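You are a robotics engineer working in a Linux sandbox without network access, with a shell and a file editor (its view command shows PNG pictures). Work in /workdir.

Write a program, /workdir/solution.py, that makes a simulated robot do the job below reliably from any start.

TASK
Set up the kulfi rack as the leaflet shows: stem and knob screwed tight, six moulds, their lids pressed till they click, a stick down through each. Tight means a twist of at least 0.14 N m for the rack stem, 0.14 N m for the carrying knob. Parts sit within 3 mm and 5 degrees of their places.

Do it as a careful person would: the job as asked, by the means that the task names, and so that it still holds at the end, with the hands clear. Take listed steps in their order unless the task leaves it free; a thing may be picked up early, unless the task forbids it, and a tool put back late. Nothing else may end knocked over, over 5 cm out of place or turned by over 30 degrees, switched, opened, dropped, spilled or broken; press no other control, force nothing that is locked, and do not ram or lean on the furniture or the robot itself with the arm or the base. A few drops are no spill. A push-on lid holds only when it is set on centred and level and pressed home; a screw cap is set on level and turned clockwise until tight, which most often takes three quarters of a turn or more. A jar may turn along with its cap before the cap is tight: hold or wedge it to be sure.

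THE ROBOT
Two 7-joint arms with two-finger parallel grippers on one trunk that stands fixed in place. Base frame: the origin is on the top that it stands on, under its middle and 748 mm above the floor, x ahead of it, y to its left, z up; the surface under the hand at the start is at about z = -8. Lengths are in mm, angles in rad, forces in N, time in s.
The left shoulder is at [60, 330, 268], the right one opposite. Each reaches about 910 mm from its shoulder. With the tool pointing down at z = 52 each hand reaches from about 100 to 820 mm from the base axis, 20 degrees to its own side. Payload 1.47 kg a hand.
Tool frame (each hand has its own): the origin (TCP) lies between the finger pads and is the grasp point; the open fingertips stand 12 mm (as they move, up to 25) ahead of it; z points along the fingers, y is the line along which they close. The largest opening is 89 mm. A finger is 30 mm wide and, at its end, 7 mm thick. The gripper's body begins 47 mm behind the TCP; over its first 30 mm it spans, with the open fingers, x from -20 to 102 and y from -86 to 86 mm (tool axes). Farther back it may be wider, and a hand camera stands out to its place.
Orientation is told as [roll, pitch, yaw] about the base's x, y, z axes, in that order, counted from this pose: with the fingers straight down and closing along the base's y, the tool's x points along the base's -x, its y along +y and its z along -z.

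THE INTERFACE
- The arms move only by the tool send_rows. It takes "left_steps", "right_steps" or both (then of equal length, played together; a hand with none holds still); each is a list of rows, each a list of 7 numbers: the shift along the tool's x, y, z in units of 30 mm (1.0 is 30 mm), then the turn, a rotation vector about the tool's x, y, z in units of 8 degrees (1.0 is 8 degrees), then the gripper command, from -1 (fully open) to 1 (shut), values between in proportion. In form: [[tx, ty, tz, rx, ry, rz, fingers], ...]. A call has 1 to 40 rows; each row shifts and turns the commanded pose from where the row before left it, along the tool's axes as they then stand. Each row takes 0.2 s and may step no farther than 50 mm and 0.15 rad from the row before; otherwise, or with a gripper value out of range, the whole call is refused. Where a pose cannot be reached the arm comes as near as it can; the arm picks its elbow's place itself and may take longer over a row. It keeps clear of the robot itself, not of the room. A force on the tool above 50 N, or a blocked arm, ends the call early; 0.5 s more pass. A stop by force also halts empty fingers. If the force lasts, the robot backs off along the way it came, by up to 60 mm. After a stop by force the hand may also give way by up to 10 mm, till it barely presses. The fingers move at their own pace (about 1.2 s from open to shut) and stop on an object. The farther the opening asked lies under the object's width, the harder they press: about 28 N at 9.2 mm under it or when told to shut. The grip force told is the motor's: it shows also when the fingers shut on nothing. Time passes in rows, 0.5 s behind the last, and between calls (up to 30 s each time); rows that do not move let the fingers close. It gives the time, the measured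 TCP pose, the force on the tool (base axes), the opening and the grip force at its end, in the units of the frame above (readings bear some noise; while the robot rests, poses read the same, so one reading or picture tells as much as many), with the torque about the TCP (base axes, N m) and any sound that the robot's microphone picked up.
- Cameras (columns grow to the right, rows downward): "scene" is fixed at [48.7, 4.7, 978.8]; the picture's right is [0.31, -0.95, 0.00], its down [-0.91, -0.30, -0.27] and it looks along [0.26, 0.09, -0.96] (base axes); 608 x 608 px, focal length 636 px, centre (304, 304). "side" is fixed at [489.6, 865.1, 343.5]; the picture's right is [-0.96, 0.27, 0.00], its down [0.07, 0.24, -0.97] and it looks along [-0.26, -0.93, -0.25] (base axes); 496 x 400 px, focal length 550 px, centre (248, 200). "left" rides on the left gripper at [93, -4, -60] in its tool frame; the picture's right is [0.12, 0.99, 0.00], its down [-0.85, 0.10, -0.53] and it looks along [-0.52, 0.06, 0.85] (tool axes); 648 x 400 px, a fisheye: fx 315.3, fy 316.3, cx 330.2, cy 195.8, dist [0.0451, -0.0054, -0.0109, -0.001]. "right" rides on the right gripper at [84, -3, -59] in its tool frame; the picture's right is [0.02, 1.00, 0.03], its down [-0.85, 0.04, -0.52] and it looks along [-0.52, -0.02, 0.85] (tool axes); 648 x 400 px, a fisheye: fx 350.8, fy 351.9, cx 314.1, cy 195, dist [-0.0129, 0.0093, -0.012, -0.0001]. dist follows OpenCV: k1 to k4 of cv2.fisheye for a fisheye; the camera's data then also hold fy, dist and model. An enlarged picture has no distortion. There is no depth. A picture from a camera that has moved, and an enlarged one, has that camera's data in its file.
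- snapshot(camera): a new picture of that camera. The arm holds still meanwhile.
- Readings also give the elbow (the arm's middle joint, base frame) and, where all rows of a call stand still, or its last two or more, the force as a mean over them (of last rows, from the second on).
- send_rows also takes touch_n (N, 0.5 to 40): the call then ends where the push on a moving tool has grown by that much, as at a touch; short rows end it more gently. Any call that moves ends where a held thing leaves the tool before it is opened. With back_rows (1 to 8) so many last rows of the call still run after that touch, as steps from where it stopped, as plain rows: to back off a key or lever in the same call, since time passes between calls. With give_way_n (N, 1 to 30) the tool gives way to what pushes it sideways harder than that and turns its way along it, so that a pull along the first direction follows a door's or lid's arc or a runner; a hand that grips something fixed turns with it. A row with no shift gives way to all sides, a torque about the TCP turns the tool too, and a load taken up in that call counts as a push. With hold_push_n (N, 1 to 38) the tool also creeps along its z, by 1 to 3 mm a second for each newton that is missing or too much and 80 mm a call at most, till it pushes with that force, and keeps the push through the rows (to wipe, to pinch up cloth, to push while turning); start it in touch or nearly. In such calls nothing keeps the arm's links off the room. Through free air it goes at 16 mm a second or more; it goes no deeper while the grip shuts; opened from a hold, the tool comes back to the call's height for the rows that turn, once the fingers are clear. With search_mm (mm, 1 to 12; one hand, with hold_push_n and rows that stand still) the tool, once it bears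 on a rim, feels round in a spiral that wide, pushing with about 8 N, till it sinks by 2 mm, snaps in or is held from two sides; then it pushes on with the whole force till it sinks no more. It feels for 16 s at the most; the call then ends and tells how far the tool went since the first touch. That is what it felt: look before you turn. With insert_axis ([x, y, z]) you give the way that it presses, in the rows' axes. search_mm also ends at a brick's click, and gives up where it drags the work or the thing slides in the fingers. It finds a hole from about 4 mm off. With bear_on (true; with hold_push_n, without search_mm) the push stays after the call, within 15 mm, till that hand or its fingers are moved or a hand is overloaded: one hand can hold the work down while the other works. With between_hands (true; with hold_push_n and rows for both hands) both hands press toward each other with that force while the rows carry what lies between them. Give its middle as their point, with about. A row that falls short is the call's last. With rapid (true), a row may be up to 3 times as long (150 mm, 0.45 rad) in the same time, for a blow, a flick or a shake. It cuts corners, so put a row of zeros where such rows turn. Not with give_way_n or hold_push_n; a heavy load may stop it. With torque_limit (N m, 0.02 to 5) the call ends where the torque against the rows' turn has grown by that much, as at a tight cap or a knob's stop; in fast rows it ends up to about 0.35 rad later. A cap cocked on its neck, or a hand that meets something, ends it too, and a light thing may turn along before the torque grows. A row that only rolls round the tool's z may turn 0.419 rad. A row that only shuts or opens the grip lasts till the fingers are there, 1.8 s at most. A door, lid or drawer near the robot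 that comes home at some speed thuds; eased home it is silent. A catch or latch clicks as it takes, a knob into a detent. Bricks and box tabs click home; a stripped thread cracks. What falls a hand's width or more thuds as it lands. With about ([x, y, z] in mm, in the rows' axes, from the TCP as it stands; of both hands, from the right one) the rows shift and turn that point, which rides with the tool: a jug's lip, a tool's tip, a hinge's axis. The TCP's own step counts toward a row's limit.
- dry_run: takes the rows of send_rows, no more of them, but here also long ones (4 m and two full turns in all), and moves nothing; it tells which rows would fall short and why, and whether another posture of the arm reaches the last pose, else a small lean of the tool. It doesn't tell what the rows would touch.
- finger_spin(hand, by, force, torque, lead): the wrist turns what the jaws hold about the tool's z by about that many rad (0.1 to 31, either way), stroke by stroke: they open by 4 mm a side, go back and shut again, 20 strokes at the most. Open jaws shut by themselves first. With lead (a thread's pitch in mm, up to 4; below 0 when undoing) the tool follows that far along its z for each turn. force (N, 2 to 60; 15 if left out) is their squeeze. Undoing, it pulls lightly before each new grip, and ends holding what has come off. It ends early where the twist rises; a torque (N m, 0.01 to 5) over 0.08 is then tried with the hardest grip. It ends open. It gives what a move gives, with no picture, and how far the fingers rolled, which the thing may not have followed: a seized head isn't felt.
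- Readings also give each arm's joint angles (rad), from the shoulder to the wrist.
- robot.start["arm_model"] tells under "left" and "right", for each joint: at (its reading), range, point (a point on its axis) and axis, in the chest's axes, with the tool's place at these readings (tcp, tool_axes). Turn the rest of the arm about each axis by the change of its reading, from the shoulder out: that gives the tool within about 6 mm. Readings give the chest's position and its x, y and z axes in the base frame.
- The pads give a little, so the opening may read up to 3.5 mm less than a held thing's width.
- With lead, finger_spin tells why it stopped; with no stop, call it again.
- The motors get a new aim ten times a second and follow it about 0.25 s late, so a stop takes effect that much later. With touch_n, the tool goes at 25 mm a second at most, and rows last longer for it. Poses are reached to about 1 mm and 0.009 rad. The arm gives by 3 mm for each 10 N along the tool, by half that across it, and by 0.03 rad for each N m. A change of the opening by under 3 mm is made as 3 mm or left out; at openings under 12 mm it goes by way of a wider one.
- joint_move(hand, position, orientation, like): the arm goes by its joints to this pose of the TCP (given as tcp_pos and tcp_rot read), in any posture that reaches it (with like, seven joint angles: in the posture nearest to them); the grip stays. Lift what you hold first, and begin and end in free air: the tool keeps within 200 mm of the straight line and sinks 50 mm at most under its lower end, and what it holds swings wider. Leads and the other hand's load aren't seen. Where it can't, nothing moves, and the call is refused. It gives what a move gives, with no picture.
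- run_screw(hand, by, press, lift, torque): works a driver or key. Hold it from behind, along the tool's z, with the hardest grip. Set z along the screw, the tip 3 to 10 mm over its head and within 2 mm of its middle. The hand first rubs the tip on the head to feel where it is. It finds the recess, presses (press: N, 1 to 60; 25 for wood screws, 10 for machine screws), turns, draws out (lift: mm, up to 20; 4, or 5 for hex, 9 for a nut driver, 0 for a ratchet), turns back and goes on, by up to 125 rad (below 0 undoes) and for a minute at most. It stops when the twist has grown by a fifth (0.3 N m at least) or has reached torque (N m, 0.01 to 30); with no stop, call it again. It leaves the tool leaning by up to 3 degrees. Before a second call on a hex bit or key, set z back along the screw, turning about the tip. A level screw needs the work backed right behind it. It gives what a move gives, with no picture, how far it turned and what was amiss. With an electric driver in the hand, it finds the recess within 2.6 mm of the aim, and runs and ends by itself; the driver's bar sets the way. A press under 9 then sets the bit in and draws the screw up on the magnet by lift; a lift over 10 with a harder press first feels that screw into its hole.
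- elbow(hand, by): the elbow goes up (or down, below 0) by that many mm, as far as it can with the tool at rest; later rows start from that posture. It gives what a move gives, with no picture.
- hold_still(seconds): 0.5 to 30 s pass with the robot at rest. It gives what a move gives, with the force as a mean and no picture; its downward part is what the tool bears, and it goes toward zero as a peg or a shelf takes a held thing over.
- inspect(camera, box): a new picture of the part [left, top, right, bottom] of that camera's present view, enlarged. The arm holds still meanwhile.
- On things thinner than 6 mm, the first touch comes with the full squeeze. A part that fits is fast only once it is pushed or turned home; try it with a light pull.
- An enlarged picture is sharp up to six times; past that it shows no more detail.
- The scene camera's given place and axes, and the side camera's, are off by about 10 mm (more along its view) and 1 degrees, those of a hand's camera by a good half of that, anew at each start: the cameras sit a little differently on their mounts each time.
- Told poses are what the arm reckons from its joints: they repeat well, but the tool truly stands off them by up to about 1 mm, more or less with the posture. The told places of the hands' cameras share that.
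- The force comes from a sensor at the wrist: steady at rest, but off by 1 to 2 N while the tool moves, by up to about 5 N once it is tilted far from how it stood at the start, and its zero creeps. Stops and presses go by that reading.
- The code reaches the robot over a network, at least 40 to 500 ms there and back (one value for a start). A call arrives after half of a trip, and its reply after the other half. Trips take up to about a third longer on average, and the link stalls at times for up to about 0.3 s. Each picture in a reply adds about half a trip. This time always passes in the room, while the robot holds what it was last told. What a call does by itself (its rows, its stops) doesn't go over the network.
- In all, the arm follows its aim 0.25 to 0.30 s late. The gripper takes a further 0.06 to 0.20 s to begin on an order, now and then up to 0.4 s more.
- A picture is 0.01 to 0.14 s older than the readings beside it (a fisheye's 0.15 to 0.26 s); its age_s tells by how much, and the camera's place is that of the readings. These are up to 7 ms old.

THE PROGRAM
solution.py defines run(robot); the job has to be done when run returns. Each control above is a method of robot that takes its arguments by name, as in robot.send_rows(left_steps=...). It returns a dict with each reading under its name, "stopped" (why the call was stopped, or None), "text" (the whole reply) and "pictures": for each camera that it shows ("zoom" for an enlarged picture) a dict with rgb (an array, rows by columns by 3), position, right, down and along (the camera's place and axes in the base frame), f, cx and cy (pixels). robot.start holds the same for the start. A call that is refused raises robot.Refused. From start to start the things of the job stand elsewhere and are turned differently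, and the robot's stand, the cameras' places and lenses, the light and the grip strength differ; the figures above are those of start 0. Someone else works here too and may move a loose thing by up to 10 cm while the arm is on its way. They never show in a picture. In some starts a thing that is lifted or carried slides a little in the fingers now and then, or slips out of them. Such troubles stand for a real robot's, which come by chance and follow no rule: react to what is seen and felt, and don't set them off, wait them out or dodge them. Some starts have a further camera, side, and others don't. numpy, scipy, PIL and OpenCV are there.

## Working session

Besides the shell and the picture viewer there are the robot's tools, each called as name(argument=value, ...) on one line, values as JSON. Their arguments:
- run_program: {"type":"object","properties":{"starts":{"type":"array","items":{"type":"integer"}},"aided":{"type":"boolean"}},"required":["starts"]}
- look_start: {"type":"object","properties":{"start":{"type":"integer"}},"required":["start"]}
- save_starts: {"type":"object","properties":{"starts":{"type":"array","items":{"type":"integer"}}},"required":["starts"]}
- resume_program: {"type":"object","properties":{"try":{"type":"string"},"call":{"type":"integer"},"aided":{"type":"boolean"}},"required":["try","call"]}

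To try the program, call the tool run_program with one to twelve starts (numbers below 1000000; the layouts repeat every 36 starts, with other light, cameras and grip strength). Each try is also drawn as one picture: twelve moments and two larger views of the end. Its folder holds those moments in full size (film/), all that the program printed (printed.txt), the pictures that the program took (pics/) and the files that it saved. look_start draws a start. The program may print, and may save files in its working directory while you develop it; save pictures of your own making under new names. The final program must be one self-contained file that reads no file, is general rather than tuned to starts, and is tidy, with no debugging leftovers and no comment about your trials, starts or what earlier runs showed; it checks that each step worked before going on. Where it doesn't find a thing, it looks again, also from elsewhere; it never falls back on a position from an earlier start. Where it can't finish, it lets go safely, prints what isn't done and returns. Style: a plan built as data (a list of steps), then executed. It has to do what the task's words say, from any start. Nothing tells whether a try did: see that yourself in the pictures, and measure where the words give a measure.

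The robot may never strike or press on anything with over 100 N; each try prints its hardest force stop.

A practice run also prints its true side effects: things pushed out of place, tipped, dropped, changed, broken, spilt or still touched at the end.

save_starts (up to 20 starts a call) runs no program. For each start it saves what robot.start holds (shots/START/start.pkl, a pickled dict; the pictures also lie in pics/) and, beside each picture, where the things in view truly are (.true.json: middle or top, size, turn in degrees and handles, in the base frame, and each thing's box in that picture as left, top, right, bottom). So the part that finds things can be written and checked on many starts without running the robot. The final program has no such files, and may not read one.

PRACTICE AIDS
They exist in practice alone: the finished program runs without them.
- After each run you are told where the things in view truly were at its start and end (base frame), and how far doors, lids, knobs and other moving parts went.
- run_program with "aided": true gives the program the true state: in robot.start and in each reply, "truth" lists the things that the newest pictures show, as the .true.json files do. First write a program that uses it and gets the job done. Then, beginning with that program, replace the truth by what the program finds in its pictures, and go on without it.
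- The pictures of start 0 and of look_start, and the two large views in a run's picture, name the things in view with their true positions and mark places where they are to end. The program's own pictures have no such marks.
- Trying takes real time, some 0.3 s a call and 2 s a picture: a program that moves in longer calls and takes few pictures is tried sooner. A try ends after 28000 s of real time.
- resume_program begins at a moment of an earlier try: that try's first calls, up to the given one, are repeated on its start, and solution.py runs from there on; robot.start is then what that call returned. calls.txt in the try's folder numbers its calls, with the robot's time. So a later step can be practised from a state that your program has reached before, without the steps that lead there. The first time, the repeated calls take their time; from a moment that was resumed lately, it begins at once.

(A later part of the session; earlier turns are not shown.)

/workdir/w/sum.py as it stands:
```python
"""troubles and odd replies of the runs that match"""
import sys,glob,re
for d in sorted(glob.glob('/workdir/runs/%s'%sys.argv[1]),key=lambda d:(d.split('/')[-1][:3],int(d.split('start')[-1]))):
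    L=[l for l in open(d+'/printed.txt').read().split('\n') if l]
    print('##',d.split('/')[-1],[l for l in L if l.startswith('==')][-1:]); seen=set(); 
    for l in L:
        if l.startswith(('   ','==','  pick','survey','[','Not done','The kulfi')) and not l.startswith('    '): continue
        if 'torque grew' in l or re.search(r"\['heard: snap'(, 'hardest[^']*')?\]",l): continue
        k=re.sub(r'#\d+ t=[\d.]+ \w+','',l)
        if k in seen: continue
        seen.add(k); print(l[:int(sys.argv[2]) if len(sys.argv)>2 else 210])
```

run_program(starts=[72,73,74,75,97,100,101,103,106,107,162,135])

```text
start 72: the program ran to its end; ended at 1197 s after 676 calls; force stops 0; side effects: none; picture: runs/025_start72/film.png
truly, at the start (base frame, mm): mould rack middle [256.0, 92.0, 30.0], turned -109.0 degrees; kulfi mould middle [273.0, 395.0, 38.0], turned 24.0 degrees; bamboo stick middle [440.0, 28.0, 66.0], turned 77.0 degrees; kulfi mould middle [265.0, 333.0, 38.0], turned -154.0 degrees; bamboo stick middle [449.0, 71.0, 66.0], turned 82.0 degrees; kulfi mould middle [244.0, 213.0, 38.0], turned -78.0 degrees; bamboo stick middle [459.0, 114.0, 66.0], turned 77.0 degrees; kulfi mould middle [219.0, 406.0, 38.0], turned 56.0 degrees; bamboo stick middle [469.0, 158.0, 66.0], turned 77.0 degrees; kulfi mould middle [400.0, 150.0, 38.0], turned -122.0 degrees; bamboo stick middle [478.0, 197.0, 66.0], turned 92.0 degrees; kulfi mould middle [331.0, 284.0, 38.0], turned 139.0 degrees; bamboo stick middle [489.0, 245.0, 66.0], turned 57.0 degrees; rack stem middle [429.0, -53.0, 57.0], turned -110.0 degrees; carrying knob middle [315.0, -138.0, 15.0], turned -131.0 degrees; mould lid middle [74.0, 94.0, 0.0], turned 167.0 degrees
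truly, at the end (base frame, mm): mould rack middle [256.0, 90.0, 30.0], turned -108.0 degrees; kulfi mould middle [238.0, 31.0, 43.0], turned -72.0 degrees; bamboo stick middle [274.0, 149.0, 71.0], turned 123.0 degrees; kulfi mould middle [196.0, 76.0, 43.0], turned -171.0 degrees; bamboo stick middle [316.0, 104.0, 71.0], turned 128.0 degrees; kulfi mould middle [316.0, 104.0, 43.0], turned -45.0 degrees; bamboo stick middle [215.0, 136.0, 71.0], turned 22.0 degrees; kulfi mould middle [298.0, 44.0, 43.0], turned 92.0 degrees; bamboo stick middle [196.0, 76.0, 71.0], turned 42.0 degrees; kulfi mould middle [274.0, 149.0, 43.0], turned 140.0 degrees; bamboo stick middle [238.0, 31.0, 71.0], turned 108.0 degrees; kulfi mould middle [214.0, 136.0, 43.0], turned 107.0 degrees; bamboo stick middle [298.0, 43.0, 71.0], turned -16.0 degrees; rack stem middle [256.0, 90.0, 102.0], turned -1.0 degrees; carrying knob middle [256.0, 90.0, 161.0], turned 159.0 degrees; mould lid middle [214.0, 136.0, 83.0], turned -154.0 degrees
0 open 18
   examine stick [485.3 245.6  65.1] tilt 4.6 moved [-6.1  7.5 -0.4] share 0.65 True
   rack [255.6  89.2  -1.3] [-0.1 -0.  12.7] share 0.53
   held foot [-0.2 -0.1 -0.6] turn 0.4 share 0.69
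   host [-0.  -0.2  0. ] share 0.70
   rests at 0.9 [-0.2  0.   0.2]
   examine stick [297.4  43.3  69.4] tilt 0.4 moved [-0.3 -1.   0. ] share 0.68 True
== [put stick 6 in] call 671 sim 1192 real 1601 cpu 153
== [take the hands clear] call 673 sim 1197 real 1603 cpu 153
The kulfi rack is set up.

start 73: the program ran to its end; ended at 1070 s after 612 calls; force stops 0; side effects: none; picture: runs/025_start73/film.png
truly, at the start (base frame, mm): mould rack middle [297.0, 25.0, 35.0], turned -15.0 degrees; kulfi mould middle [227.0, 355.0, 43.0], turned -104.0 degrees; bamboo stick middle [481.0, -5.0, 72.0], turned 93.0 degrees; kulfi mould middle [174.0, 183.0, 43.0], turned 144.0 degrees; bamboo stick middle [474.0, 42.0, 72.0], turned 95.0 degrees; kulfi mould middle [120.0, 46.0, 35.0], turned -65.0 degrees; bamboo stick middle [477.0, 88.0, 72.0], turned 93.0 degrees; kulfi mould middle [232.0, 276.0, 43.0], turned 60.0 degrees; bamboo stick middle [475.0, 133.0, 72.0], turned 93.0 degrees; kulfi mould middle [389.0, 166.0, 43.0], turned 145.0 degrees; bamboo stick middle [471.0, 177.0, 72.0], turned 93.0 degrees; kulfi mould middle [422.0, 270.0, 43.0], turned 97.0 degrees; bamboo stick middle [471.0, 227.0, 72.0], turned 93.0 degrees; rack stem middle [469.0, -83.0, 63.0], turned -50.0 degrees; carrying knob middle [469.0, -206.0, 19.0], turned -147.0 degrees; mould lid middle [312.0, -172.0, 11.0], turned 105.0 degrees
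truly, at the end (base frame, mm): mould rack middle [299.0, 28.0, 35.0], turned -16.0 degrees; kulfi mould middle [361.0, 11.0, 48.0], turned -15.0 degrees; bamboo stick middle [283.0, 91.0, 77.0], turned 7.0 degrees; kulfi mould middle [237.0, 47.0, 48.0], turned -40.0 degrees; bamboo stick middle [345.0, 74.0, 77.0], turned 108.0 degrees; kulfi mould middle [283.0, 90.0, 48.0], turned 37.0 degrees; bamboo stick middle [238.0, 47.0, 77.0], turned 111.0 degrees; kulfi mould middle [252.0, -17.0, 48.0], turned -37.0 degrees; bamboo stick middle [252.0, -17.0, 77.0], turned 107.0 degrees; kulfi mould middle [346.0, 73.0, 48.0], turned -15.0 degrees; bamboo stick middle [314.0, -34.0, 77.0], turned 26.0 degrees; kulfi mould middle [314.0, -34.0, 48.0], turned -151.0 degrees; bamboo stick middle [361.0, 10.0, 77.0], turned 64.0 degrees; rack stem middle [299.0, 28.0, 109.0], turned 17.0 degrees; carrying knob middle [299.0, 28.0, 171.0], turned -32.0 degrees; mould lid middle [283.0, 90.0, 90.0], turned 178.0 degrees
0.00 open 19
   examine stick [471.3 228.1  71.9] tilt 3.3 moved [ 5.2  5.9 -0.2] share 0.72 True
   rack [300.2  28.6   4.1] [-0.  0. 44.] share 0.50
   held foot [ 0.3 -0.  -0.7] turn 0.2 share 0.76
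   host [-0.1  0.2  0. ] share 0.68
   rests at 0.1 [ 0.  -0.1  0.6]
   examine stick [362.1  10.4  77.6] tilt 0.4 moved [-0.2 -0.9  0. ] share 0.74 True
== [put stick 6 in] call 611 sim 1065 real 1370 cpu 142
== [take the hands clear] call 612 sim 1070 real 1373 cpu 142
The kulfi rack is set up.

start 74: the program ran to its end; ended at 1325 s after 667 calls; force stops 0; side effects: none; picture: runs/025_start74/film.png
truly, at the start (base frame, mm): mould rack middle [330.0, 68.0, 30.0], turned -93.0 degrees; kulfi mould middle [181.0, 69.0, 30.0], turned -115.0 degrees; bamboo stick middle [512.0, 52.0, 65.0], turned 90.0 degrees; kulfi mould middle [200.0, 321.0, 37.0], turned 105.0 degrees; bamboo stick middle [512.0, 97.0, 65.0], turned 90.0 degrees; kulfi mould middle [296.0, 349.0, 37.0], turned -65.0 degrees; bamboo stick middle [512.0, 142.0, 65.0], turned 90.0 degrees; kulfi mould middle [163.0, 200.0, 30.0], turned 50.0 degrees; bamboo stick middle [512.0, 185.0, 65.0], turned 90.0 degrees; kulfi mould middle [446.0, 113.0, 37.0], turned 71.0 degrees; bamboo stick middle [513.0, 228.0, 65.0], turned 90.0 degrees; kulfi mould middle [427.0, 317.0, 37.0], turned -33.0 degrees; bamboo stick middle [513.0, 274.0, 65.0], turned 90.0 degrees; rack stem middle [515.0, -24.0, 57.0], turned -102.0 degrees; carrying knob middle [547.0, -117.0, 15.0], turned -120.0 degrees; mould lid middle [303.0, -145.0, 7.0], turned 175.0 degrees
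truly, at the end (base frame, mm): mould rack middle [333.0, 71.0, 30.0], turned -88.0 degrees; kulfi mould middle [332.0, 133.0, 42.0], turned -56.0 degrees; bamboo stick middle [385.0, 103.0, 70.0], turned 130.0 degrees; kulfi mould middle [388.0, 42.0, 42.0], turned 123.0 degrees; bamboo stick middle [332.0, 132.0, 70.0], turned 42.0 degrees; kulfi mould middle [335.0, 9.0, 42.0], turned -59.0 degrees; bamboo stick middle [278.0, 99.0, 70.0], turned 101.0 degrees; kulfi mould middle [278.0, 100.0, 42.0], turned -131.0 degrees; bamboo stick middle [282.0, 38.0, 70.0], turned 49.0 degrees; kulfi mould middle [385.0, 103.0, 42.0], turned -22.0 degrees; bamboo stick middle [335.0, 9.0, 70.0], turned 61.0 degrees; kulfi mould middle [282.0, 38.0, 42.0], turned 1.0 degrees; bamboo stick middle [388.0, 42.0, 70.0], turned 72.0 degrees; rack stem middle [333.0, 71.0, 101.0], turned -10.0 degrees; carrying knob middle [333.0, 71.0, 159.0], turned -59.0 degrees; mould lid middle [332.0, 133.0, 82.0], turned -138.0 degrees
.00 open 18
   examine stick [513.  275.6  64.5] tilt 4.3 moved [ 7.6  6.8 -0.3] share 0.70 True
   rack [332.2  71.5   0.6] [ 0.1  0.  32.1] share 0.48
   held foot [-0.4 -0.9 -0.4] turn 0.3 share 0.76
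   host [ 0.7  0.  -0. ] share 0.68
   rests at -0.5 [-1.4  0.1  0.3]
   examine stick [387.5  43.   70.5] tilt 0.4 moved [1.3 0.5 0. ] share 0.63 True
== [put stick 6 in] call 665 sim 1320 real 1610 cpu 158
== [take the hands clear] call 666 sim 1325 real 1612 cpu 158
The kulfi rack is set up.

start 75: the program ran to its end; ended at 1015 s after 620 calls; force stops 0; side effects: none; picture: runs/025_start75/film.png
truly, at the start (base frame, mm): mould rack middle [254.0, -40.0, 32.0], turned -171.0 degrees; kulfi mould middle [263.0, 89.0, 39.0], turned 51.0 degrees; bamboo stick middle [492.0, -50.0, 67.0], turned 99.0 degrees; kulfi mould middle [205.0, 173.0, 39.0], turned -101.0 degrees; bamboo stick middle [486.0, -7.0, 67.0], turned 99.0 degrees; kulfi mould middle [178.0, 249.0, 39.0], turned -115.0 degrees; bamboo stick middle [479.0, 36.0, 67.0], turned 99.0 degrees; kulfi mould middle [127.0, 84.0, 31.0], turned 20.0 degrees; bamboo stick middle [472.0, 79.0, 67.0], turned 99.0 degrees; kulfi mould middle [395.0, 103.0, 39.0], turned 114.0 degrees; bamboo stick middle [464.0, 127.0, 67.0], turned 81.0 degrees; kulfi mould middle [316.0, 293.0, 39.0], turned -5.0 degrees; bamboo stick middle [458.0, 166.0, 67.0], turned 99.0 degrees; rack stem middle [492.0, -121.0, 58.0], turned -142.0 degrees; carrying knob middle [550.0, -239.0, 17.0], turned 61.0 degrees; mould lid middle [339.0, -291.0, 9.0], turned 110.0 degrees
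truly, at the end (base frame, mm): mould rack middle [257.0, -37.0, 32.0], turned -173.0 degrees; kulfi mould middle [317.0, -29.0, 44.0], turned 87.0 degrees; bamboo stick middle [219.0, 13.0, 72.0], turned 81.0 degrees; kulfi mould middle [197.0, -45.0, 44.0], turned 42.0 degrees; bamboo stick middle [318.0, -29.0, 72.0], turned 148.0 degrees; kulfi mould middle [234.0, -94.0, 44.0], turned 172.0 degrees; bamboo stick middle [282.0, 19.0, 72.0], turned 57.0 degrees; kulfi mould middle [281.0, 19.0, 44.0], turned 98.0 degrees; bamboo stick middle [196.0, -45.0, 72.0], turned 38.0 degrees; kulfi mould middle [220.0, 12.0, 44.0], turned 130.0 degrees; bamboo stick middle [234.0, -93.0, 72.0], turned 40.0 degrees; kulfi mould middle [294.0, -85.0, 44.0], turned 22.0 degrees; bamboo stick middle [294.0, -84.0, 72.0], turned 88.0 degrees; rack stem middle [257.0, -37.0, 102.0], turned 37.0 degrees; carrying knob middle [257.0, -37.0, 160.0], turned 140.0 degrees; mould lid middle [197.0, -45.0, 84.0], turned -156.0 degrees
0 open 18
   examine stick [458.4 165.8  67.1] tilt 1.2 moved [ 0.4 -2.8  0. ] share 0.66 True
   rack [257.7 -37.1   2.1] [-0.1 -0.1  7.7] share 0.49
   held foot [-0.  -1.3 -0.7] turn 0.3 share 0.69
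   host [-0.2  0.5  0. ] share 0.71
   rests at 0.9 [-0.8 -0.3 -0.2]
   examine stick [294.8 -85.4  71.7] tilt 0.1 moved [-0.1 -0.5  0. ] share 0.66 True
== [put stick 6 in] call 616 sim 1006 real 1399 cpu 145
== [take the hands clear] call 620 sim 1015 real 1403 cpu 145
The kulfi rack is set up.

start 97: the program ran to its end; ended at 1225 s after 634 calls; force stops 0; side effects: none; picture: runs/025_start97/film.png
truly, at the start (base frame, mm): mould rack middle [295.0, -26.0, 33.0], turned -79.0 degrees; kulfi mould middle [252.0, 111.0, 41.0], turned 150.0 degrees; bamboo stick middle [493.0, -54.0, 71.0], turned 95.0 degrees; kulfi mould middle [119.0, 70.0, 33.0], turned 142.0 degrees; bamboo stick middle [492.0, -2.0, 71.0], turned 77.0 degrees; kulfi mould middle [138.0, 241.0, 33.0], turned 98.0 degrees; bamboo stick middle [483.0, 43.0, 71.0], turned 112.0 degrees; kulfi mould middle [286.0, 250.0, 41.0], turned 104.0 degrees; bamboo stick middle [484.0, 89.0, 71.0], turned 95.0 degrees; kulfi mould middle [396.0, 189.0, 41.0], turned -158.0 degrees; bamboo stick middle [478.0, 134.0, 71.0], turned 95.0 degrees; kulfi mould middle [489.0, 266.0, 41.0], turned -110.0 degrees; bamboo stick middle [474.0, 185.0, 71.0], turned 95.0 degrees; rack stem middle [495.0, -166.0, 62.0], turned -150.0 degrees; carrying knob middle [431.0, 41.0, 17.0], turned 26.0 degrees; mould lid middle [125.0, -36.0, 1.0], turned -11.0 degrees
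truly, at the end (base frame, mm): mould rack middle [296.0, -22.0, 33.0], turned -71.0 degrees; kulfi mould middle [340.0, 28.0, 46.0], turned -1.0 degrees; bamboo stick middle [275.0, 40.0, 76.0], turned 173.0 degrees; kulfi mould middle [275.0, 41.0, 46.0], turned -101.0 degrees; bamboo stick middle [339.0, 28.0, 76.0], turned 101.0 degrees; kulfi mould middle [318.0, -84.0, 46.0], turned 56.0 degrees; bamboo stick middle [232.0, -10.0, 76.0], turned 87.0 degrees; kulfi mould middle [254.0, -71.0, 46.0], turned 162.0 degrees; bamboo stick middle [254.0, -71.0, 76.0], turned 160.0 degrees; kulfi mould middle [232.0, -10.0, 46.0], turned -138.0 degrees; bamboo stick middle [318.0, -85.0, 76.0], turned 139.0 degrees; kulfi mould middle [361.0, -35.0, 46.0], turned -70.0 degrees; bamboo stick middle [361.0, -34.0, 76.0], turned 72.0 degrees; rack stem middle [296.0, -22.0, 109.0], turned -176.0 degrees; carrying knob middle [296.0, -22.0, 171.0], turned -2.0 degrees; mould lid middle [340.0, 28.0, 89.0], turned 83.0 degrees
.13 open 19
   examine stick [474.2 184.5  71.4] tilt 1.8 moved [-0.7  4.  -0. ] share 0.68 True
   rack [296.5 -21.6   2.7] [ 0.  -0.  48.9] share 0.45
   held foot [ 0.3  0.1 -0.5] turn 0.1 share 0.80
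   host [ 0.6 -0.2  0. ] share 0.70
   rests at -0.6 [ 0.  -0.3  2. ]
   examine stick [360.9 -33.9  77.2] tilt 0.5 moved [0.8 0.8 0. ] share 0.73 True
== [put stick 6 in] call 630 sim 1221 real 1554 cpu 152
== [take the hands clear] call 631 sim 1225 real 1556 cpu 152
The kulfi rack is set up.

start 100: the program ran to its end; ended at 1085 s after 614 calls; force stops 0; side effects: none; picture: runs/025_start100/film.png
truly, at the start (base frame, mm): mould rack middle [314.0, 54.0, 29.0], turned -102.0 degrees; kulfi mould middle [116.0, 3.0, 29.0], turned 113.0 degrees; bamboo stick middle [520.0, 18.0, 65.0], turned 96.0 degrees; kulfi mould middle [295.0, 236.0, 37.0], turned -94.0 degrees; bamboo stick middle [518.0, 59.0, 65.0], turned 96.0 degrees; kulfi mould middle [246.0, 364.0, 37.0], turned -134.0 degrees; bamboo stick middle [514.0, 103.0, 65.0], turned 96.0 degrees; kulfi mould middle [168.0, 79.0, 29.0], turned 128.0 degrees; bamboo stick middle [511.0, 152.0, 65.0], turned 97.0 degrees; kulfi mould middle [381.0, 195.0, 37.0], turned 22.0 degrees; bamboo stick middle [502.0, 195.0, 65.0], turned 96.0 degrees; kulfi mould middle [490.0, 365.0, 37.0], turned 49.0 degrees; bamboo stick middle [497.0, 236.0, 65.0], turned 96.0 degrees; rack stem middle [501.0, -68.0, 56.0], turned 148.0 degrees; carrying knob middle [524.0, -151.0, 14.0], turned -95.0 degrees; mould lid middle [156.0, -97.0, -1.0], turned 104.0 degrees
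truly, at the end (base frame, mm): mould rack middle [320.0, 52.0, 29.0], turned -97.0 degrees; kulfi mould middle [262.0, 27.0, 42.0], turned -33.0 degrees; bamboo stick middle [270.0, 88.0, 70.0], turned 17.0 degrees; kulfi mould middle [270.0, 88.0, 42.0], turned -49.0 degrees; bamboo stick middle [376.0, 77.0, 70.0], turned 90.0 degrees; kulfi mould middle [312.0, -9.0, 42.0], turned -137.0 degrees; bamboo stick middle [327.0, 114.0, 70.0], turned 73.0 degrees; kulfi mould middle [376.0, 77.0, 42.0], turned 68.0 degrees; bamboo stick middle [262.0, 27.0, 70.0], turned 75.0 degrees; kulfi mould middle [327.0, 114.0, 42.0], turned 169.0 degrees; bamboo stick middle [312.0, -9.0, 70.0], turned 13.0 degrees; kulfi mould middle [369.0, 15.0, 42.0], turned 39.0 degrees; bamboo stick middle [369.0, 15.0, 70.0], turned 63.0 degrees; rack stem middle [320.0, 52.0, 101.0], turned -133.0 degrees; carrying knob middle [320.0, 52.0, 160.0], turned 34.0 degrees; mould lid middle [270.0, 88.0, 82.0], turned -50.0 degrees
0 open 18
   examine stick [497.7 235.3  66.3] tilt 4.1 moved [-6.2 -5.  -0.2] share 0.69 True
   rack [320.5  52.   -0.5] [ 0.  -0.1 23.3] share 0.51
   held foot [-0.5 -0.3 -1.2] turn 0.2 share 0.74
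   host [-0.2 -0.2 -0. ] share 0.70
   rests at 2.0 [-0.1 -0.1  0.5]
   examine stick [370.1  14.4  70.2] tilt 1.1 moved [-0.4 -1.5 -0. ] share 0.70 True
== [put stick 6 in] call 613 sim 1081 real 1557 cpu 216
== [take the hands clear] call 614 sim 1085 real 1559 cpu 216
The kulfi rack is set up.

start 101: the program ran to its end; ended at 1249 s after 605 calls; force stops 0; side effects: none; picture: runs/025_start101/film.png
truly, at the start (base frame, mm): mould rack middle [317.0, -7.0, 34.0], turned -72.0 degrees; kulfi mould middle [107.0, -73.0, 35.0], turned 108.0 degrees; bamboo stick middle [523.0, -13.0, 73.0], turned 95.0 degrees; kulfi mould middle [172.0, 109.0, 35.0], turned -177.0 degrees; bamboo stick middle [522.0, 32.0, 73.0], turned 95.0 degrees; kulfi mould middle [221.0, 179.0, 43.0], turned 128.0 degrees; bamboo stick middle [518.0, 80.0, 73.0], turned 95.0 degrees; kulfi mould middle [207.0, 280.0, 43.0], turned -176.0 degrees; bamboo stick middle [511.0, 128.0, 73.0], turned 95.0 degrees; kulfi mould middle [436.0, 48.0, 43.0], turned 2.0 degrees; bamboo stick middle [507.0, 181.0, 73.0], turned 95.0 degrees; kulfi mould middle [325.0, 322.0, 43.0], turned 175.0 degrees; bamboo stick middle [503.0, 225.0, 73.0], turned 95.0 degrees; rack stem middle [531.0, -96.0, 64.0], turned -38.0 degrees; carrying knob middle [505.0, -215.0, 18.0], turned -81.0 degrees; mould lid middle [349.0, -301.0, 10.0], turned 89.0 degrees
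truly, at the end (base frame, mm): mould rack middle [318.0, -7.0, 34.0], turned -72.0 degrees; kulfi mould middle [274.0, -57.0, 48.0], turned -8.0 degrees; bamboo stick middle [296.0, 59.0, 79.0], turned 44.0 degrees; kulfi mould middle [297.0, 59.0, 48.0], turned -99.0 degrees; bamboo stick middle [362.0, 43.0, 79.0], turned 118.0 degrees; kulfi mould middle [252.0, 7.0, 48.0], turned -121.0 degrees; bamboo stick middle [252.0, 7.0, 79.0], turned 68.0 degrees; kulfi mould middle [339.0, -71.0, 48.0], turned 176.0 degrees; bamboo stick middle [273.0, -57.0, 79.0], turned 113.0 degrees; kulfi mould middle [363.0, 44.0, 48.0], turned 103.0 degrees; bamboo stick middle [339.0, -70.0, 79.0], turned 16.0 degrees; kulfi mould middle [384.0, -21.0, 48.0], turned -115.0 degrees; bamboo stick middle [383.0, -21.0, 79.0], turned 64.0 degrees; rack stem middle [318.0, -7.0, 113.0], turned 128.0 degrees; carrying knob middle [318.0, -7.0, 177.0], turned 53.0 degrees; mould lid middle [384.0, -21.0, 92.0], turned -149.0 degrees
0 open 19
   examine stick [503.3 225.3  74.9] tilt 3.3 moved [-5.5 -4.1 -0.1] share 0.69 True
   rack [317.7  -6.3   0.4] [ 0.1 -0.2 48.4] share 0.52
   held foot [-0.6 -0.2  0.4] turn 0.5 share 0.81
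   host [-0.1 -0.2  0. ] share 0.64
   rests at 2.3 [ 0.  -0.6  0.2]
   examine stick [383.  -20.4  77.6] tilt 0.8 moved [-1.4 -0.6  0. ] share 0.72 True
== [put stick 6 in] call 602 sim 1240 real 1565 cpu 153
== [take the hands clear] call 605 sim 1249 real 1569 cpu 153
The kulfi rack is set up.

start 103: the program ran to its end; ended at 1114 s after 684 calls; force stops 0; side effects: none; picture: runs/025_start103/film.png
truly, at the start (base frame, mm): mould rack middle [259.0, -94.0, 38.0], turned -58.0 degrees; kulfi mould middle [95.0, 183.0, 47.0], turned -145.0 degrees; bamboo stick middle [448.0, -82.0, 77.0], turned 104.0 degrees; kulfi mould middle [153.0, 173.0, 47.0], turned 151.0 degrees; bamboo stick middle [437.0, -35.0, 77.0], turned 104.0 degrees; kulfi mould middle [63.0, -109.0, 39.0], turned -28.0 degrees; bamboo stick middle [426.0, 12.0, 77.0], turned 104.0 degrees; kulfi mould middle [225.0, 40.0, 47.0], turned -97.0 degrees; bamboo stick middle [418.0, 65.0, 77.0], turned 104.0 degrees; kulfi mould middle [334.0, 36.0, 47.0], turned 20.0 degrees; bamboo stick middle [403.0, 107.0, 77.0], turned 104.0 degrees; kulfi mould middle [214.0, 241.0, 47.0], turned 29.0 degrees; bamboo stick middle [391.0, 154.0, 77.0], turned 104.0 degrees; rack stem middle [476.0, -168.0, 68.0], turned -84.0 degrees; carrying knob middle [498.0, -259.0, 22.0], turned -176.0 degrees; mould lid middle [127.0, 60.0, 13.0], turned 14.0 degrees
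truly, at the end (base frame, mm): mould rack middle [259.0, -93.0, 38.0], turned -55.0 degrees; kulfi mould middle [299.0, -148.0, 52.0], turned -113.0 degrees; bamboo stick middle [288.0, -31.0, 82.0], turned -175.0 degrees; kulfi mould middle [191.0, -100.0, 52.0], turned -77.0 degrees; bamboo stick middle [326.0, -87.0, 82.0], turned 125.0 degrees; kulfi mould middle [220.0, -39.0, 52.0], turned 86.0 degrees; bamboo stick middle [220.0, -39.0, 82.0], turned 174.0 degrees; kulfi mould middle [326.0, -87.0, 52.0], turned 55.0 degrees; bamboo stick middle [191.0, -100.0, 82.0], turned 122.0 degrees; kulfi mould middle [288.0, -31.0, 52.0], turned -175.0 degrees; bamboo stick middle [231.0, -155.0, 82.0], turned 5.0 degrees; kulfi mould middle [231.0, -155.0, 52.0], turned -10.0 degrees; bamboo stick middle [299.0, -148.0, 82.0], turned 134.0 degrees; rack stem middle [259.0, -93.0, 117.0], turned 67.0 degrees; carrying knob middle [259.0, -93.0, 181.0], turned 15.0 degrees; mould lid middle [220.0, -39.0, 96.0], turned 90.0 degrees
pen 19
   examine stick [391.2 152.9  77.9] tilt 3.7 moved [-5.  -7.  -0.2] share 0.71 True
   rack [259.3 -93.    4.9] [-0.1  0.   5.2] share 0.42
   held foot [-0.7 -0.5  0.2] turn 0.4 share 0.81
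   host [-0.1  0.4  0. ] share 0.58
   rests at 0.9 [-0.7  0.2  0.9]
   examine stick [ 298.4 -148.2   82.2] tilt 0.1 moved [-0.   0.1  0. ] share 0.65 True
== [put stick 6 in] call 682 sim 1109 real 1492 cpu 169
== [take the hands clear] call 683 sim 1114 real 1495 cpu 169
The kulfi rack is set up.

start 106: the program ran to its end; ended at 1082 s after 619 calls; force stops 0; side effects: none; picture: runs/025_start106/film.png
truly, at the start (base frame, mm): mould rack middle [331.0, -14.0, 40.0], turned -77.0 degrees; kulfi mould middle [215.0, 127.0, 48.0], turned 110.0 degrees; bamboo stick middle [531.0, 14.0, 77.0], turned 101.0 degrees; kulfi mould middle [304.0, 129.0, 48.0], turned 130.0 degrees; bamboo stick middle [520.0, 62.0, 77.0], turned 108.0 degrees; kulfi mould middle [283.0, 327.0, 48.0], turned 100.0 degrees; bamboo stick middle [516.0, 110.0, 77.0], turned 101.0 degrees; kulfi mould middle [313.0, 189.0, 48.0], turned 114.0 degrees; bamboo stick middle [508.0, 154.0, 77.0], turned 101.0 degrees; kulfi mould middle [396.0, 198.0, 48.0], turned 32.0 degrees; bamboo stick middle [497.0, 197.0, 77.0], turned 101.0 degrees; kulfi mould middle [348.0, 325.0, 48.0], turned 116.0 degrees; bamboo stick middle [491.0, 245.0, 77.0], turned 101.0 degrees; rack stem middle [534.0, -83.0, 68.0], turned 24.0 degrees; carrying knob middle [500.0, -183.0, 24.0], turned 10.0 degrees; mould lid middle [237.0, -259.0, 9.0], turned 108.0 degrees
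truly, at the end (base frame, mm): mould rack middle [335.0, -11.0, 40.0], turned -70.0 degrees; kulfi mould middle [313.0, 50.0, 53.0], turned -178.0 degrees; bamboo stick middle [377.0, 39.0, 82.0], turned 141.0 degrees; kulfi mould middle [377.0, 39.0, 53.0], turned 80.0 degrees; bamboo stick middle [313.0, 51.0, 82.0], turned 77.0 degrees; kulfi mould middle [399.0, -22.0, 53.0], turned 161.0 degrees; bamboo stick middle [270.0, 1.0, 82.0], turned 110.0 degrees; kulfi mould middle [270.0, 1.0, 53.0], turned 144.0 degrees; bamboo stick middle [293.0, -61.0, 82.0], turned -145.0 degrees; kulfi mould middle [294.0, -60.0, 53.0], turned 96.0 degrees; bamboo stick middle [358.0, -73.0, 82.0], turned 160.0 degrees; kulfi mould middle [357.0, -72.0, 53.0], turned -153.0 degrees; bamboo stick middle [399.0, -23.0, 82.0], turned 164.0 degrees; rack stem middle [335.0, -11.0, 115.0], turned -101.0 degrees; carrying knob middle [335.0, -11.0, 176.0], turned -96.0 degrees; mould lid middle [357.0, -72.0, 95.0], turned 43.0 degrees
6 open 19
   examine stick [490.5 245.4  76.7] tilt 2.7 moved [ 5.3  1.5 -0.1] share 0.68 True
   rack [334.7 -10.8   8. ] [ 0.   0.1 49.9] share 0.50
   held foot [-0.3 -0.8 -0.1] turn 0.2 share 0.82
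   host [-0.3 -0.2  0. ] share 0.71
   rests at 0.4 [-0.3  0.2  1.3]
   examine stick [398.5 -22.2  81.8] tilt 0.1 moved [-0.2 -0.1  0. ] share 0.71 True
== [put stick 6 in] call 618 sim 1076 real 1410 cpu 148
== [take the hands clear] call 619 sim 1082 real 1413 cpu 148
The kulfi rack is set up.

start 107: the program ran to its end; ended at 1212 s after 698 calls; force stops 0; side effects: none; picture: runs/025_start107/film.png
truly, at the start (base frame, mm): mould rack middle [303.0, -36.0, 36.0], turned -77.0 degrees; kulfi mould middle [237.0, 219.0, 44.0], turned 3.0 degrees; bamboo stick middle [498.0, -87.0, 74.0], turned 88.0 degrees; kulfi mould middle [131.0, -28.0, 37.0], turned 72.0 degrees; bamboo stick middle [500.0, -40.0, 74.0], turned 88.0 degrees; kulfi mould middle [269.0, 93.0, 44.0], turned 6.0 degrees; bamboo stick middle [502.0, 7.0, 74.0], turned 88.0 degrees; kulfi mould middle [98.0, 189.0, 37.0], turned 67.0 degrees; bamboo stick middle [503.0, 53.0, 74.0], turned 88.0 degrees; kulfi mould middle [435.0, -78.0, 44.0], turned 131.0 degrees; bamboo stick middle [505.0, 100.0, 74.0], turned 88.0 degrees; kulfi mould middle [515.0, 234.0, 44.0], turned -53.0 degrees; bamboo stick middle [507.0, 143.0, 74.0], turned 83.0 degrees; rack stem middle [504.0, -173.0, 65.0], turned 13.0 degrees; carrying knob middle [426.0, -160.0, 20.0], turned 23.0 degrees; mould lid middle [217.0, -355.0, 12.0], turned -70.0 degrees
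truly, at the end (base frame, mm): mould rack middle [304.0, -34.0, 36.0], turned -73.0 degrees; kulfi mould middle [259.0, -82.0, 49.0], turned 69.0 degrees; bamboo stick middle [239.0, -19.0, 79.0], turned 107.0 degrees; kulfi mould middle [240.0, -19.0, 49.0], turned -153.0 degrees; bamboo stick middle [348.0, 14.0, 79.0], turned 111.0 degrees; kulfi mould middle [348.0, 14.0, 49.0], turned -114.0 degrees; bamboo stick middle [285.0, 29.0, 79.0], turned 58.0 degrees; kulfi mould middle [322.0, -95.0, 49.0], turned 55.0 degrees; bamboo stick middle [259.0, -81.0, 79.0], turned -3.0 degrees; kulfi mould middle [284.0, 29.0, 49.0], turned 129.0 degrees; bamboo stick middle [322.0, -95.0, 79.0], turned 98.0 degrees; kulfi mould middle [367.0, -49.0, 49.0], turned 69.0 degrees; bamboo stick middle [367.0, -49.0, 79.0], turned 71.0 degrees; rack stem middle [304.0, -34.0, 112.0], turned -77.0 degrees; carrying knob middle [304.0, -34.0, 173.0], turned -28.0 degrees; mould lid middle [322.0, -95.0, 92.0], turned -170.0 degrees
0.13 open 19
   examine stick [508.  142.6  73.6] tilt 3.1 moved [ 4.  -5.2 -0.1] share 0.70 True
   rack [303.  -33.5   4.6] [-0.  0. 47.] share 0.42
   held foot [ 0.  -0.2 -0.4] turn 0.0 share 0.78
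   host [ 0.5 -0.2  0. ] share 0.58
   rests at 0.2 [-1.   1.3  0.9]
   examine stick [366.6 -48.4  78.9] tilt 0.3 moved [ 0.1 -0.7  0. ] share 0.72 True
== [put stick 6 in] call 694 sim 1208 real 1554 cpu 165
== [take the hands clear] call 695 sim 1212 real 1556 cpu 166
The kulfi rack is set up.

start 162: the program ran to its end; ended at 1782 s after 891 calls; force stops 0; side effects: none; picture: runs/025_start162/film.png
truly, at the start (base frame, mm): mould rack middle [204.0, 94.0, 28.0], turned 81.0 degrees; kulfi mould middle [314.0, 346.0, 37.0], turned 36.0 degrees; bamboo stick middle [512.0, 61.0, 66.0], turned 83.0 degrees; kulfi mould middle [224.0, 460.0, 29.0], turned 112.0 degrees; bamboo stick middle [518.0, 106.0, 66.0], turned 83.0 degrees; kulfi mould middle [207.0, 346.0, 29.0], turned -39.0 degrees; bamboo stick middle [524.0, 151.0, 66.0], turned 83.0 degrees; kulfi mould middle [186.0, 220.0, 9.0], turned 88.0 degrees; bamboo stick middle [529.0, 196.0, 66.0], turned 83.0 degrees; kulfi mould middle [462.0, 170.0, 37.0], turned -121.0 degrees; bamboo stick middle [535.0, 241.0, 66.0], turned 83.0 degrees; kulfi mould middle [377.0, 391.0, 37.0], turned 130.0 degrees; bamboo stick middle [541.0, 286.0, 66.0], turned 83.0 degrees; rack stem middle [517.0, -46.0, 57.0], turned 38.0 degrees; carrying knob middle [517.0, -115.0, 14.0], turned 176.0 degrees; mould lid middle [234.0, -120.0, 6.0], turned 166.0 degrees
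truly, at the end (base frame, mm): mould rack middle [292.0, 95.0, 29.0], turned 80.0 degrees; kulfi mould middle [302.0, 157.0, 42.0], turned -82.0 degrees; bamboo stick middle [351.0, 117.0, 71.0], turned 160.0 degrees; kulfi mould middle [282.0, 32.0, 42.0], turned 18.0 degrees; bamboo stick middle [303.0, 157.0, 71.0], turned 160.0 degrees; kulfi mould middle [243.0, 136.0, 42.0], turned 172.0 degrees; bamboo stick middle [243.0, 136.0, 71.0], turned 9.0 degrees; kulfi mould middle [340.0, 53.0, 42.0], turned -39.0 degrees; bamboo stick middle [232.0, 73.0, 71.0], turned 125.0 degrees; kulfi mould middle [351.0, 117.0, 42.0], turned 138.0 degrees; bamboo stick middle [282.0, 33.0, 71.0], turned 101.0 degrees; kulfi mould middle [232.0, 73.0, 42.0], turned 37.0 degrees; bamboo stick middle [340.0, 53.0, 71.0], turned 8.0 degrees; rack stem middle [292.0, 95.0, 102.0], turned 179.0 degrees; carrying knob middle [292.0, 95.0, 162.0], turned 78.0 degrees; mould lid middle [232.0, 73.0, 83.0], turned -83.0 degrees
0 open 19
   examine stick [540.2 285.6  65.6] tilt 2.8 moved [-6.2  0.7 -0.1] share 0.68 True
   rack [291.5  94.   -2.3] [-0.1  0.1 19.9] share 0.48
   held foot [-0.2  0.1  0. ] turn 0.3 share 0.76
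   host [-0.1 -1.   0. ] share 0.71
   rests at 0.8 [-0.2  0.4  0.6]
   examine stick [340.4  52.8  69.7] tilt 0.7 moved [ 1.2 -0.2  0. ] share 0.67 True
== [put stick 6 in] call 888 sim 1774 real 2500 cpu 667
== [take the hands clear] call 891 sim 1782 real 2505 cpu 667
The kulfi rack is set up.

start 135: the program ran to its end; ended at 1157 s after 680 calls; force stops 0; side effects: none; picture: runs/025_start135/film.png
truly, at the start (base frame, mm): mould rack middle [184.0, 96.0, 33.0], turned 88.0 degrees; kulfi mould middle [298.0, 335.0, 41.0], turned -24.0 degrees; bamboo stick middle [416.0, 12.0, 68.0], turned 82.0 degrees; kulfi mould middle [252.0, 269.0, 41.0], turned 13.0 degrees; bamboo stick middle [425.0, 55.0, 68.0], turned 97.0 degrees; kulfi mould middle [150.0, 272.0, 34.0], turned -30.0 degrees; bamboo stick middle [432.0, 94.0, 68.0], turned 82.0 degrees; kulfi mould middle [179.0, 391.0, 34.0], turned 158.0 degrees; bamboo stick middle [434.0, 138.0, 68.0], turned 82.0 degrees; kulfi mould middle [285.0, -26.0, 41.0], turned 118.0 degrees; bamboo stick middle [441.0, 185.0, 68.0], turned 82.0 degrees; kulfi mould middle [394.0, 382.0, 41.0], turned 179.0 degrees; bamboo stick middle [447.0, 224.0, 68.0], turned 82.0 degrees; rack stem middle [372.0, -82.0, 60.0], turned -2.0 degrees; carrying knob middle [336.0, 32.0, 19.0], turned 86.0 degrees; mould lid middle [128.0, -95.0, 11.0], turned 174.0 degrees
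truly, at the end (base frame, mm): mould rack middle [187.0, 95.0, 33.0], turned 93.0 degrees; kulfi mould middle [133.0, 122.0, 46.0], turned -68.0 degrees; bamboo stick middle [132.0, 122.0, 73.0], turned 83.0 degrees; kulfi mould middle [184.0, 155.0, 46.0], turned 120.0 degrees; bamboo stick middle [238.0, 129.0, 73.0], turned 110.0 degrees; kulfi mould middle [241.0, 68.0, 46.0], turned 64.0 degrees; bamboo stick middle [183.0, 155.0, 73.0], turned 45.0 degrees; kulfi mould middle [136.0, 62.0, 46.0], turned 105.0 degrees; bamboo stick middle [136.0, 62.0, 73.0], turned 103.0 degrees; kulfi mould middle [238.0, 129.0, 46.0], turned 123.0 degrees; bamboo stick middle [189.0, 35.0, 73.0], turned 3.0 degrees; kulfi mould middle [189.0, 35.0, 46.0], turned 174.0 degrees; bamboo stick middle [240.0, 68.0, 73.0], turned 64.0 degrees; rack stem middle [187.0, 95.0, 104.0], turned -122.0 degrees; carrying knob middle [187.0, 95.0, 161.0], turned 114.0 degrees; mould lid middle [184.0, 155.0, 85.0], turned -161.0 degrees
3 open 18
   examine stick [445.8 224.7  68.1] tilt 4.2 moved [-7.6 -3.3 -0.2] share 0.69 True
   rack [187.6  95.1   2.2] [-0.4 -0.3 33. ] share 0.47
   held foot [-0.7 -0.4  0.1] turn 0.4 share 0.65
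   host [-0.2  0.3  0.1] share 0.70
   rests at 0.7 [-0.1  0.   1.1]
   examine stick [240.9  68.   71.9] tilt 0.9 moved [-0.8  0.2  0. ] share 0.68 True
== [put stick 6 in] call 678 sim 1152 real 1565 cpu 170
== [take the hands clear] call 680 sim 1157 real 1568 cpu 170
The kulfi rack is set up.
```

```bash
cd /workdir/w && python sum.py '025*' 220
```

```text
## 025_start72 ['== [take the hands clear] call 673 sim 1197 real 1603 cpu 153']
  #465 REFUSED joint_move it found no way there; nothing moved
  #466 REFUSED joint_move it found no way there; nothing moved
  #467 REFUSED joint_move it found no way there; nothing moved
## 025_start73 ['== [take the hands clear] call 612 sim 1070 real 1373 cpu 142']
## 025_start74 ['== [take the hands clear] call 666 sim 1325 real 1612 cpu 158']
  #104 t=204.5 send_rows ['stopped in row 5 (right hand): the held thing left the tool; the commanded pose is now the measured one']
set the stem on: stopped in row 5 (right hand): the held thing left the tool; the commanded pose is now the measured one
  #307 REFUSED joint_move it found no way there; nothing moved
set lid 4 on: the fingers met something on their way to the lid
## 025_start75 ['== [take the hands clear] call 620 sim 1015 real 1403 cpu 145']
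## 025_start97 ['== [take the hands clear] call 631 sim 1225 real 1556 cpu 152']
  #380 REFUSED joint_move it found no way there; nothing moved
  #381 REFUSED joint_move it found no way there; nothing moved
  #382 REFUSED joint_move it found no way there; nothing moved
## 025_start100 ['== [take the hands clear] call 614 sim 1085 real 1559 cpu 216']
put mould 6 in: the mould isn't where it was
## 025_start101 ['== [take the hands clear] call 605 sim 1249 real 1569 cpu 153']
## 025_start103 ['== [take the hands clear] call 683 sim 1114 real 1495 cpu 169']
  #454 REFUSED joint_move it found no way there; nothing moved
  aside left [ 117.6 -211.6   26.9] lean 0.26 open 64
  #481 t=779.4 send_rows ['left hand out of reach, approached as far as the arm can: row 3 (row 3: the arm would meet the other arm; short by 29.0 mm and 0.0 rad)']
  #482 t=780.2 send_rows ['left hand out of reach, approached as far as the arm can: row 1 (row 1: the arm would meet the other arm; short by 29.0 mm and 0.0 rad)']
## 025_start106 ['== [take the hands clear] call 619 sim 1082 real 1413 cpu 148']
## 025_start107 ['== [take the hands clear] call 695 sim 1212 real 1556 cpu 166']
  #57 REFUSED joint_move it found no way there; nothing moved
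  #58 REFUSED joint_move it found no way there; nothing moved
  #59 REFUSED joint_move it found no way there; nothing moved
  #322 t=570.7 send_rows ['stopped in row 5 (right hand): the held thing left the tool; the commanded pose is now the measured one']
put mould 6 in: stopped in row 5 (right hand): the held thing left the tool; the commanded pose is now the measured one
  #476 t=827.2 send_rows ['stopped in row 5 (left hand): the held thing left the tool; the commanded pose is now the measured one']
set lid 5 on: stopped in row 5 (left hand): the held thing left the tool; the commanded pose is now the measured one
put stick 2 in: stopped in row 5 (right hand): the held thing left the tool; the commanded pose is now the measured one
## 025_start135 ['== [take the hands clear] call 680 sim 1157 real 1568 cpu 170']
set the knob on: the knob stuck 10 mm over its place
  #357 t=623.6 send_rows ["right hand out of reach, approached as far as the arm can: row 4 (row 4: the arm would meet the robot's body; short by 4.0 mm and 0.0 rad)"]
put mould 6 in: the fingers met something on their way to the mould
## 025_start162 ['== [take the hands clear] call 891 sim 1782 real 2505 cpu 667']
  steady -79.20830147388531 [87.  -3.   1.5] []
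  aside right [151.6 221.3  23. ] lean 1.57 open 58
set lid 1 on: the fingers met something on their way to the lid
```

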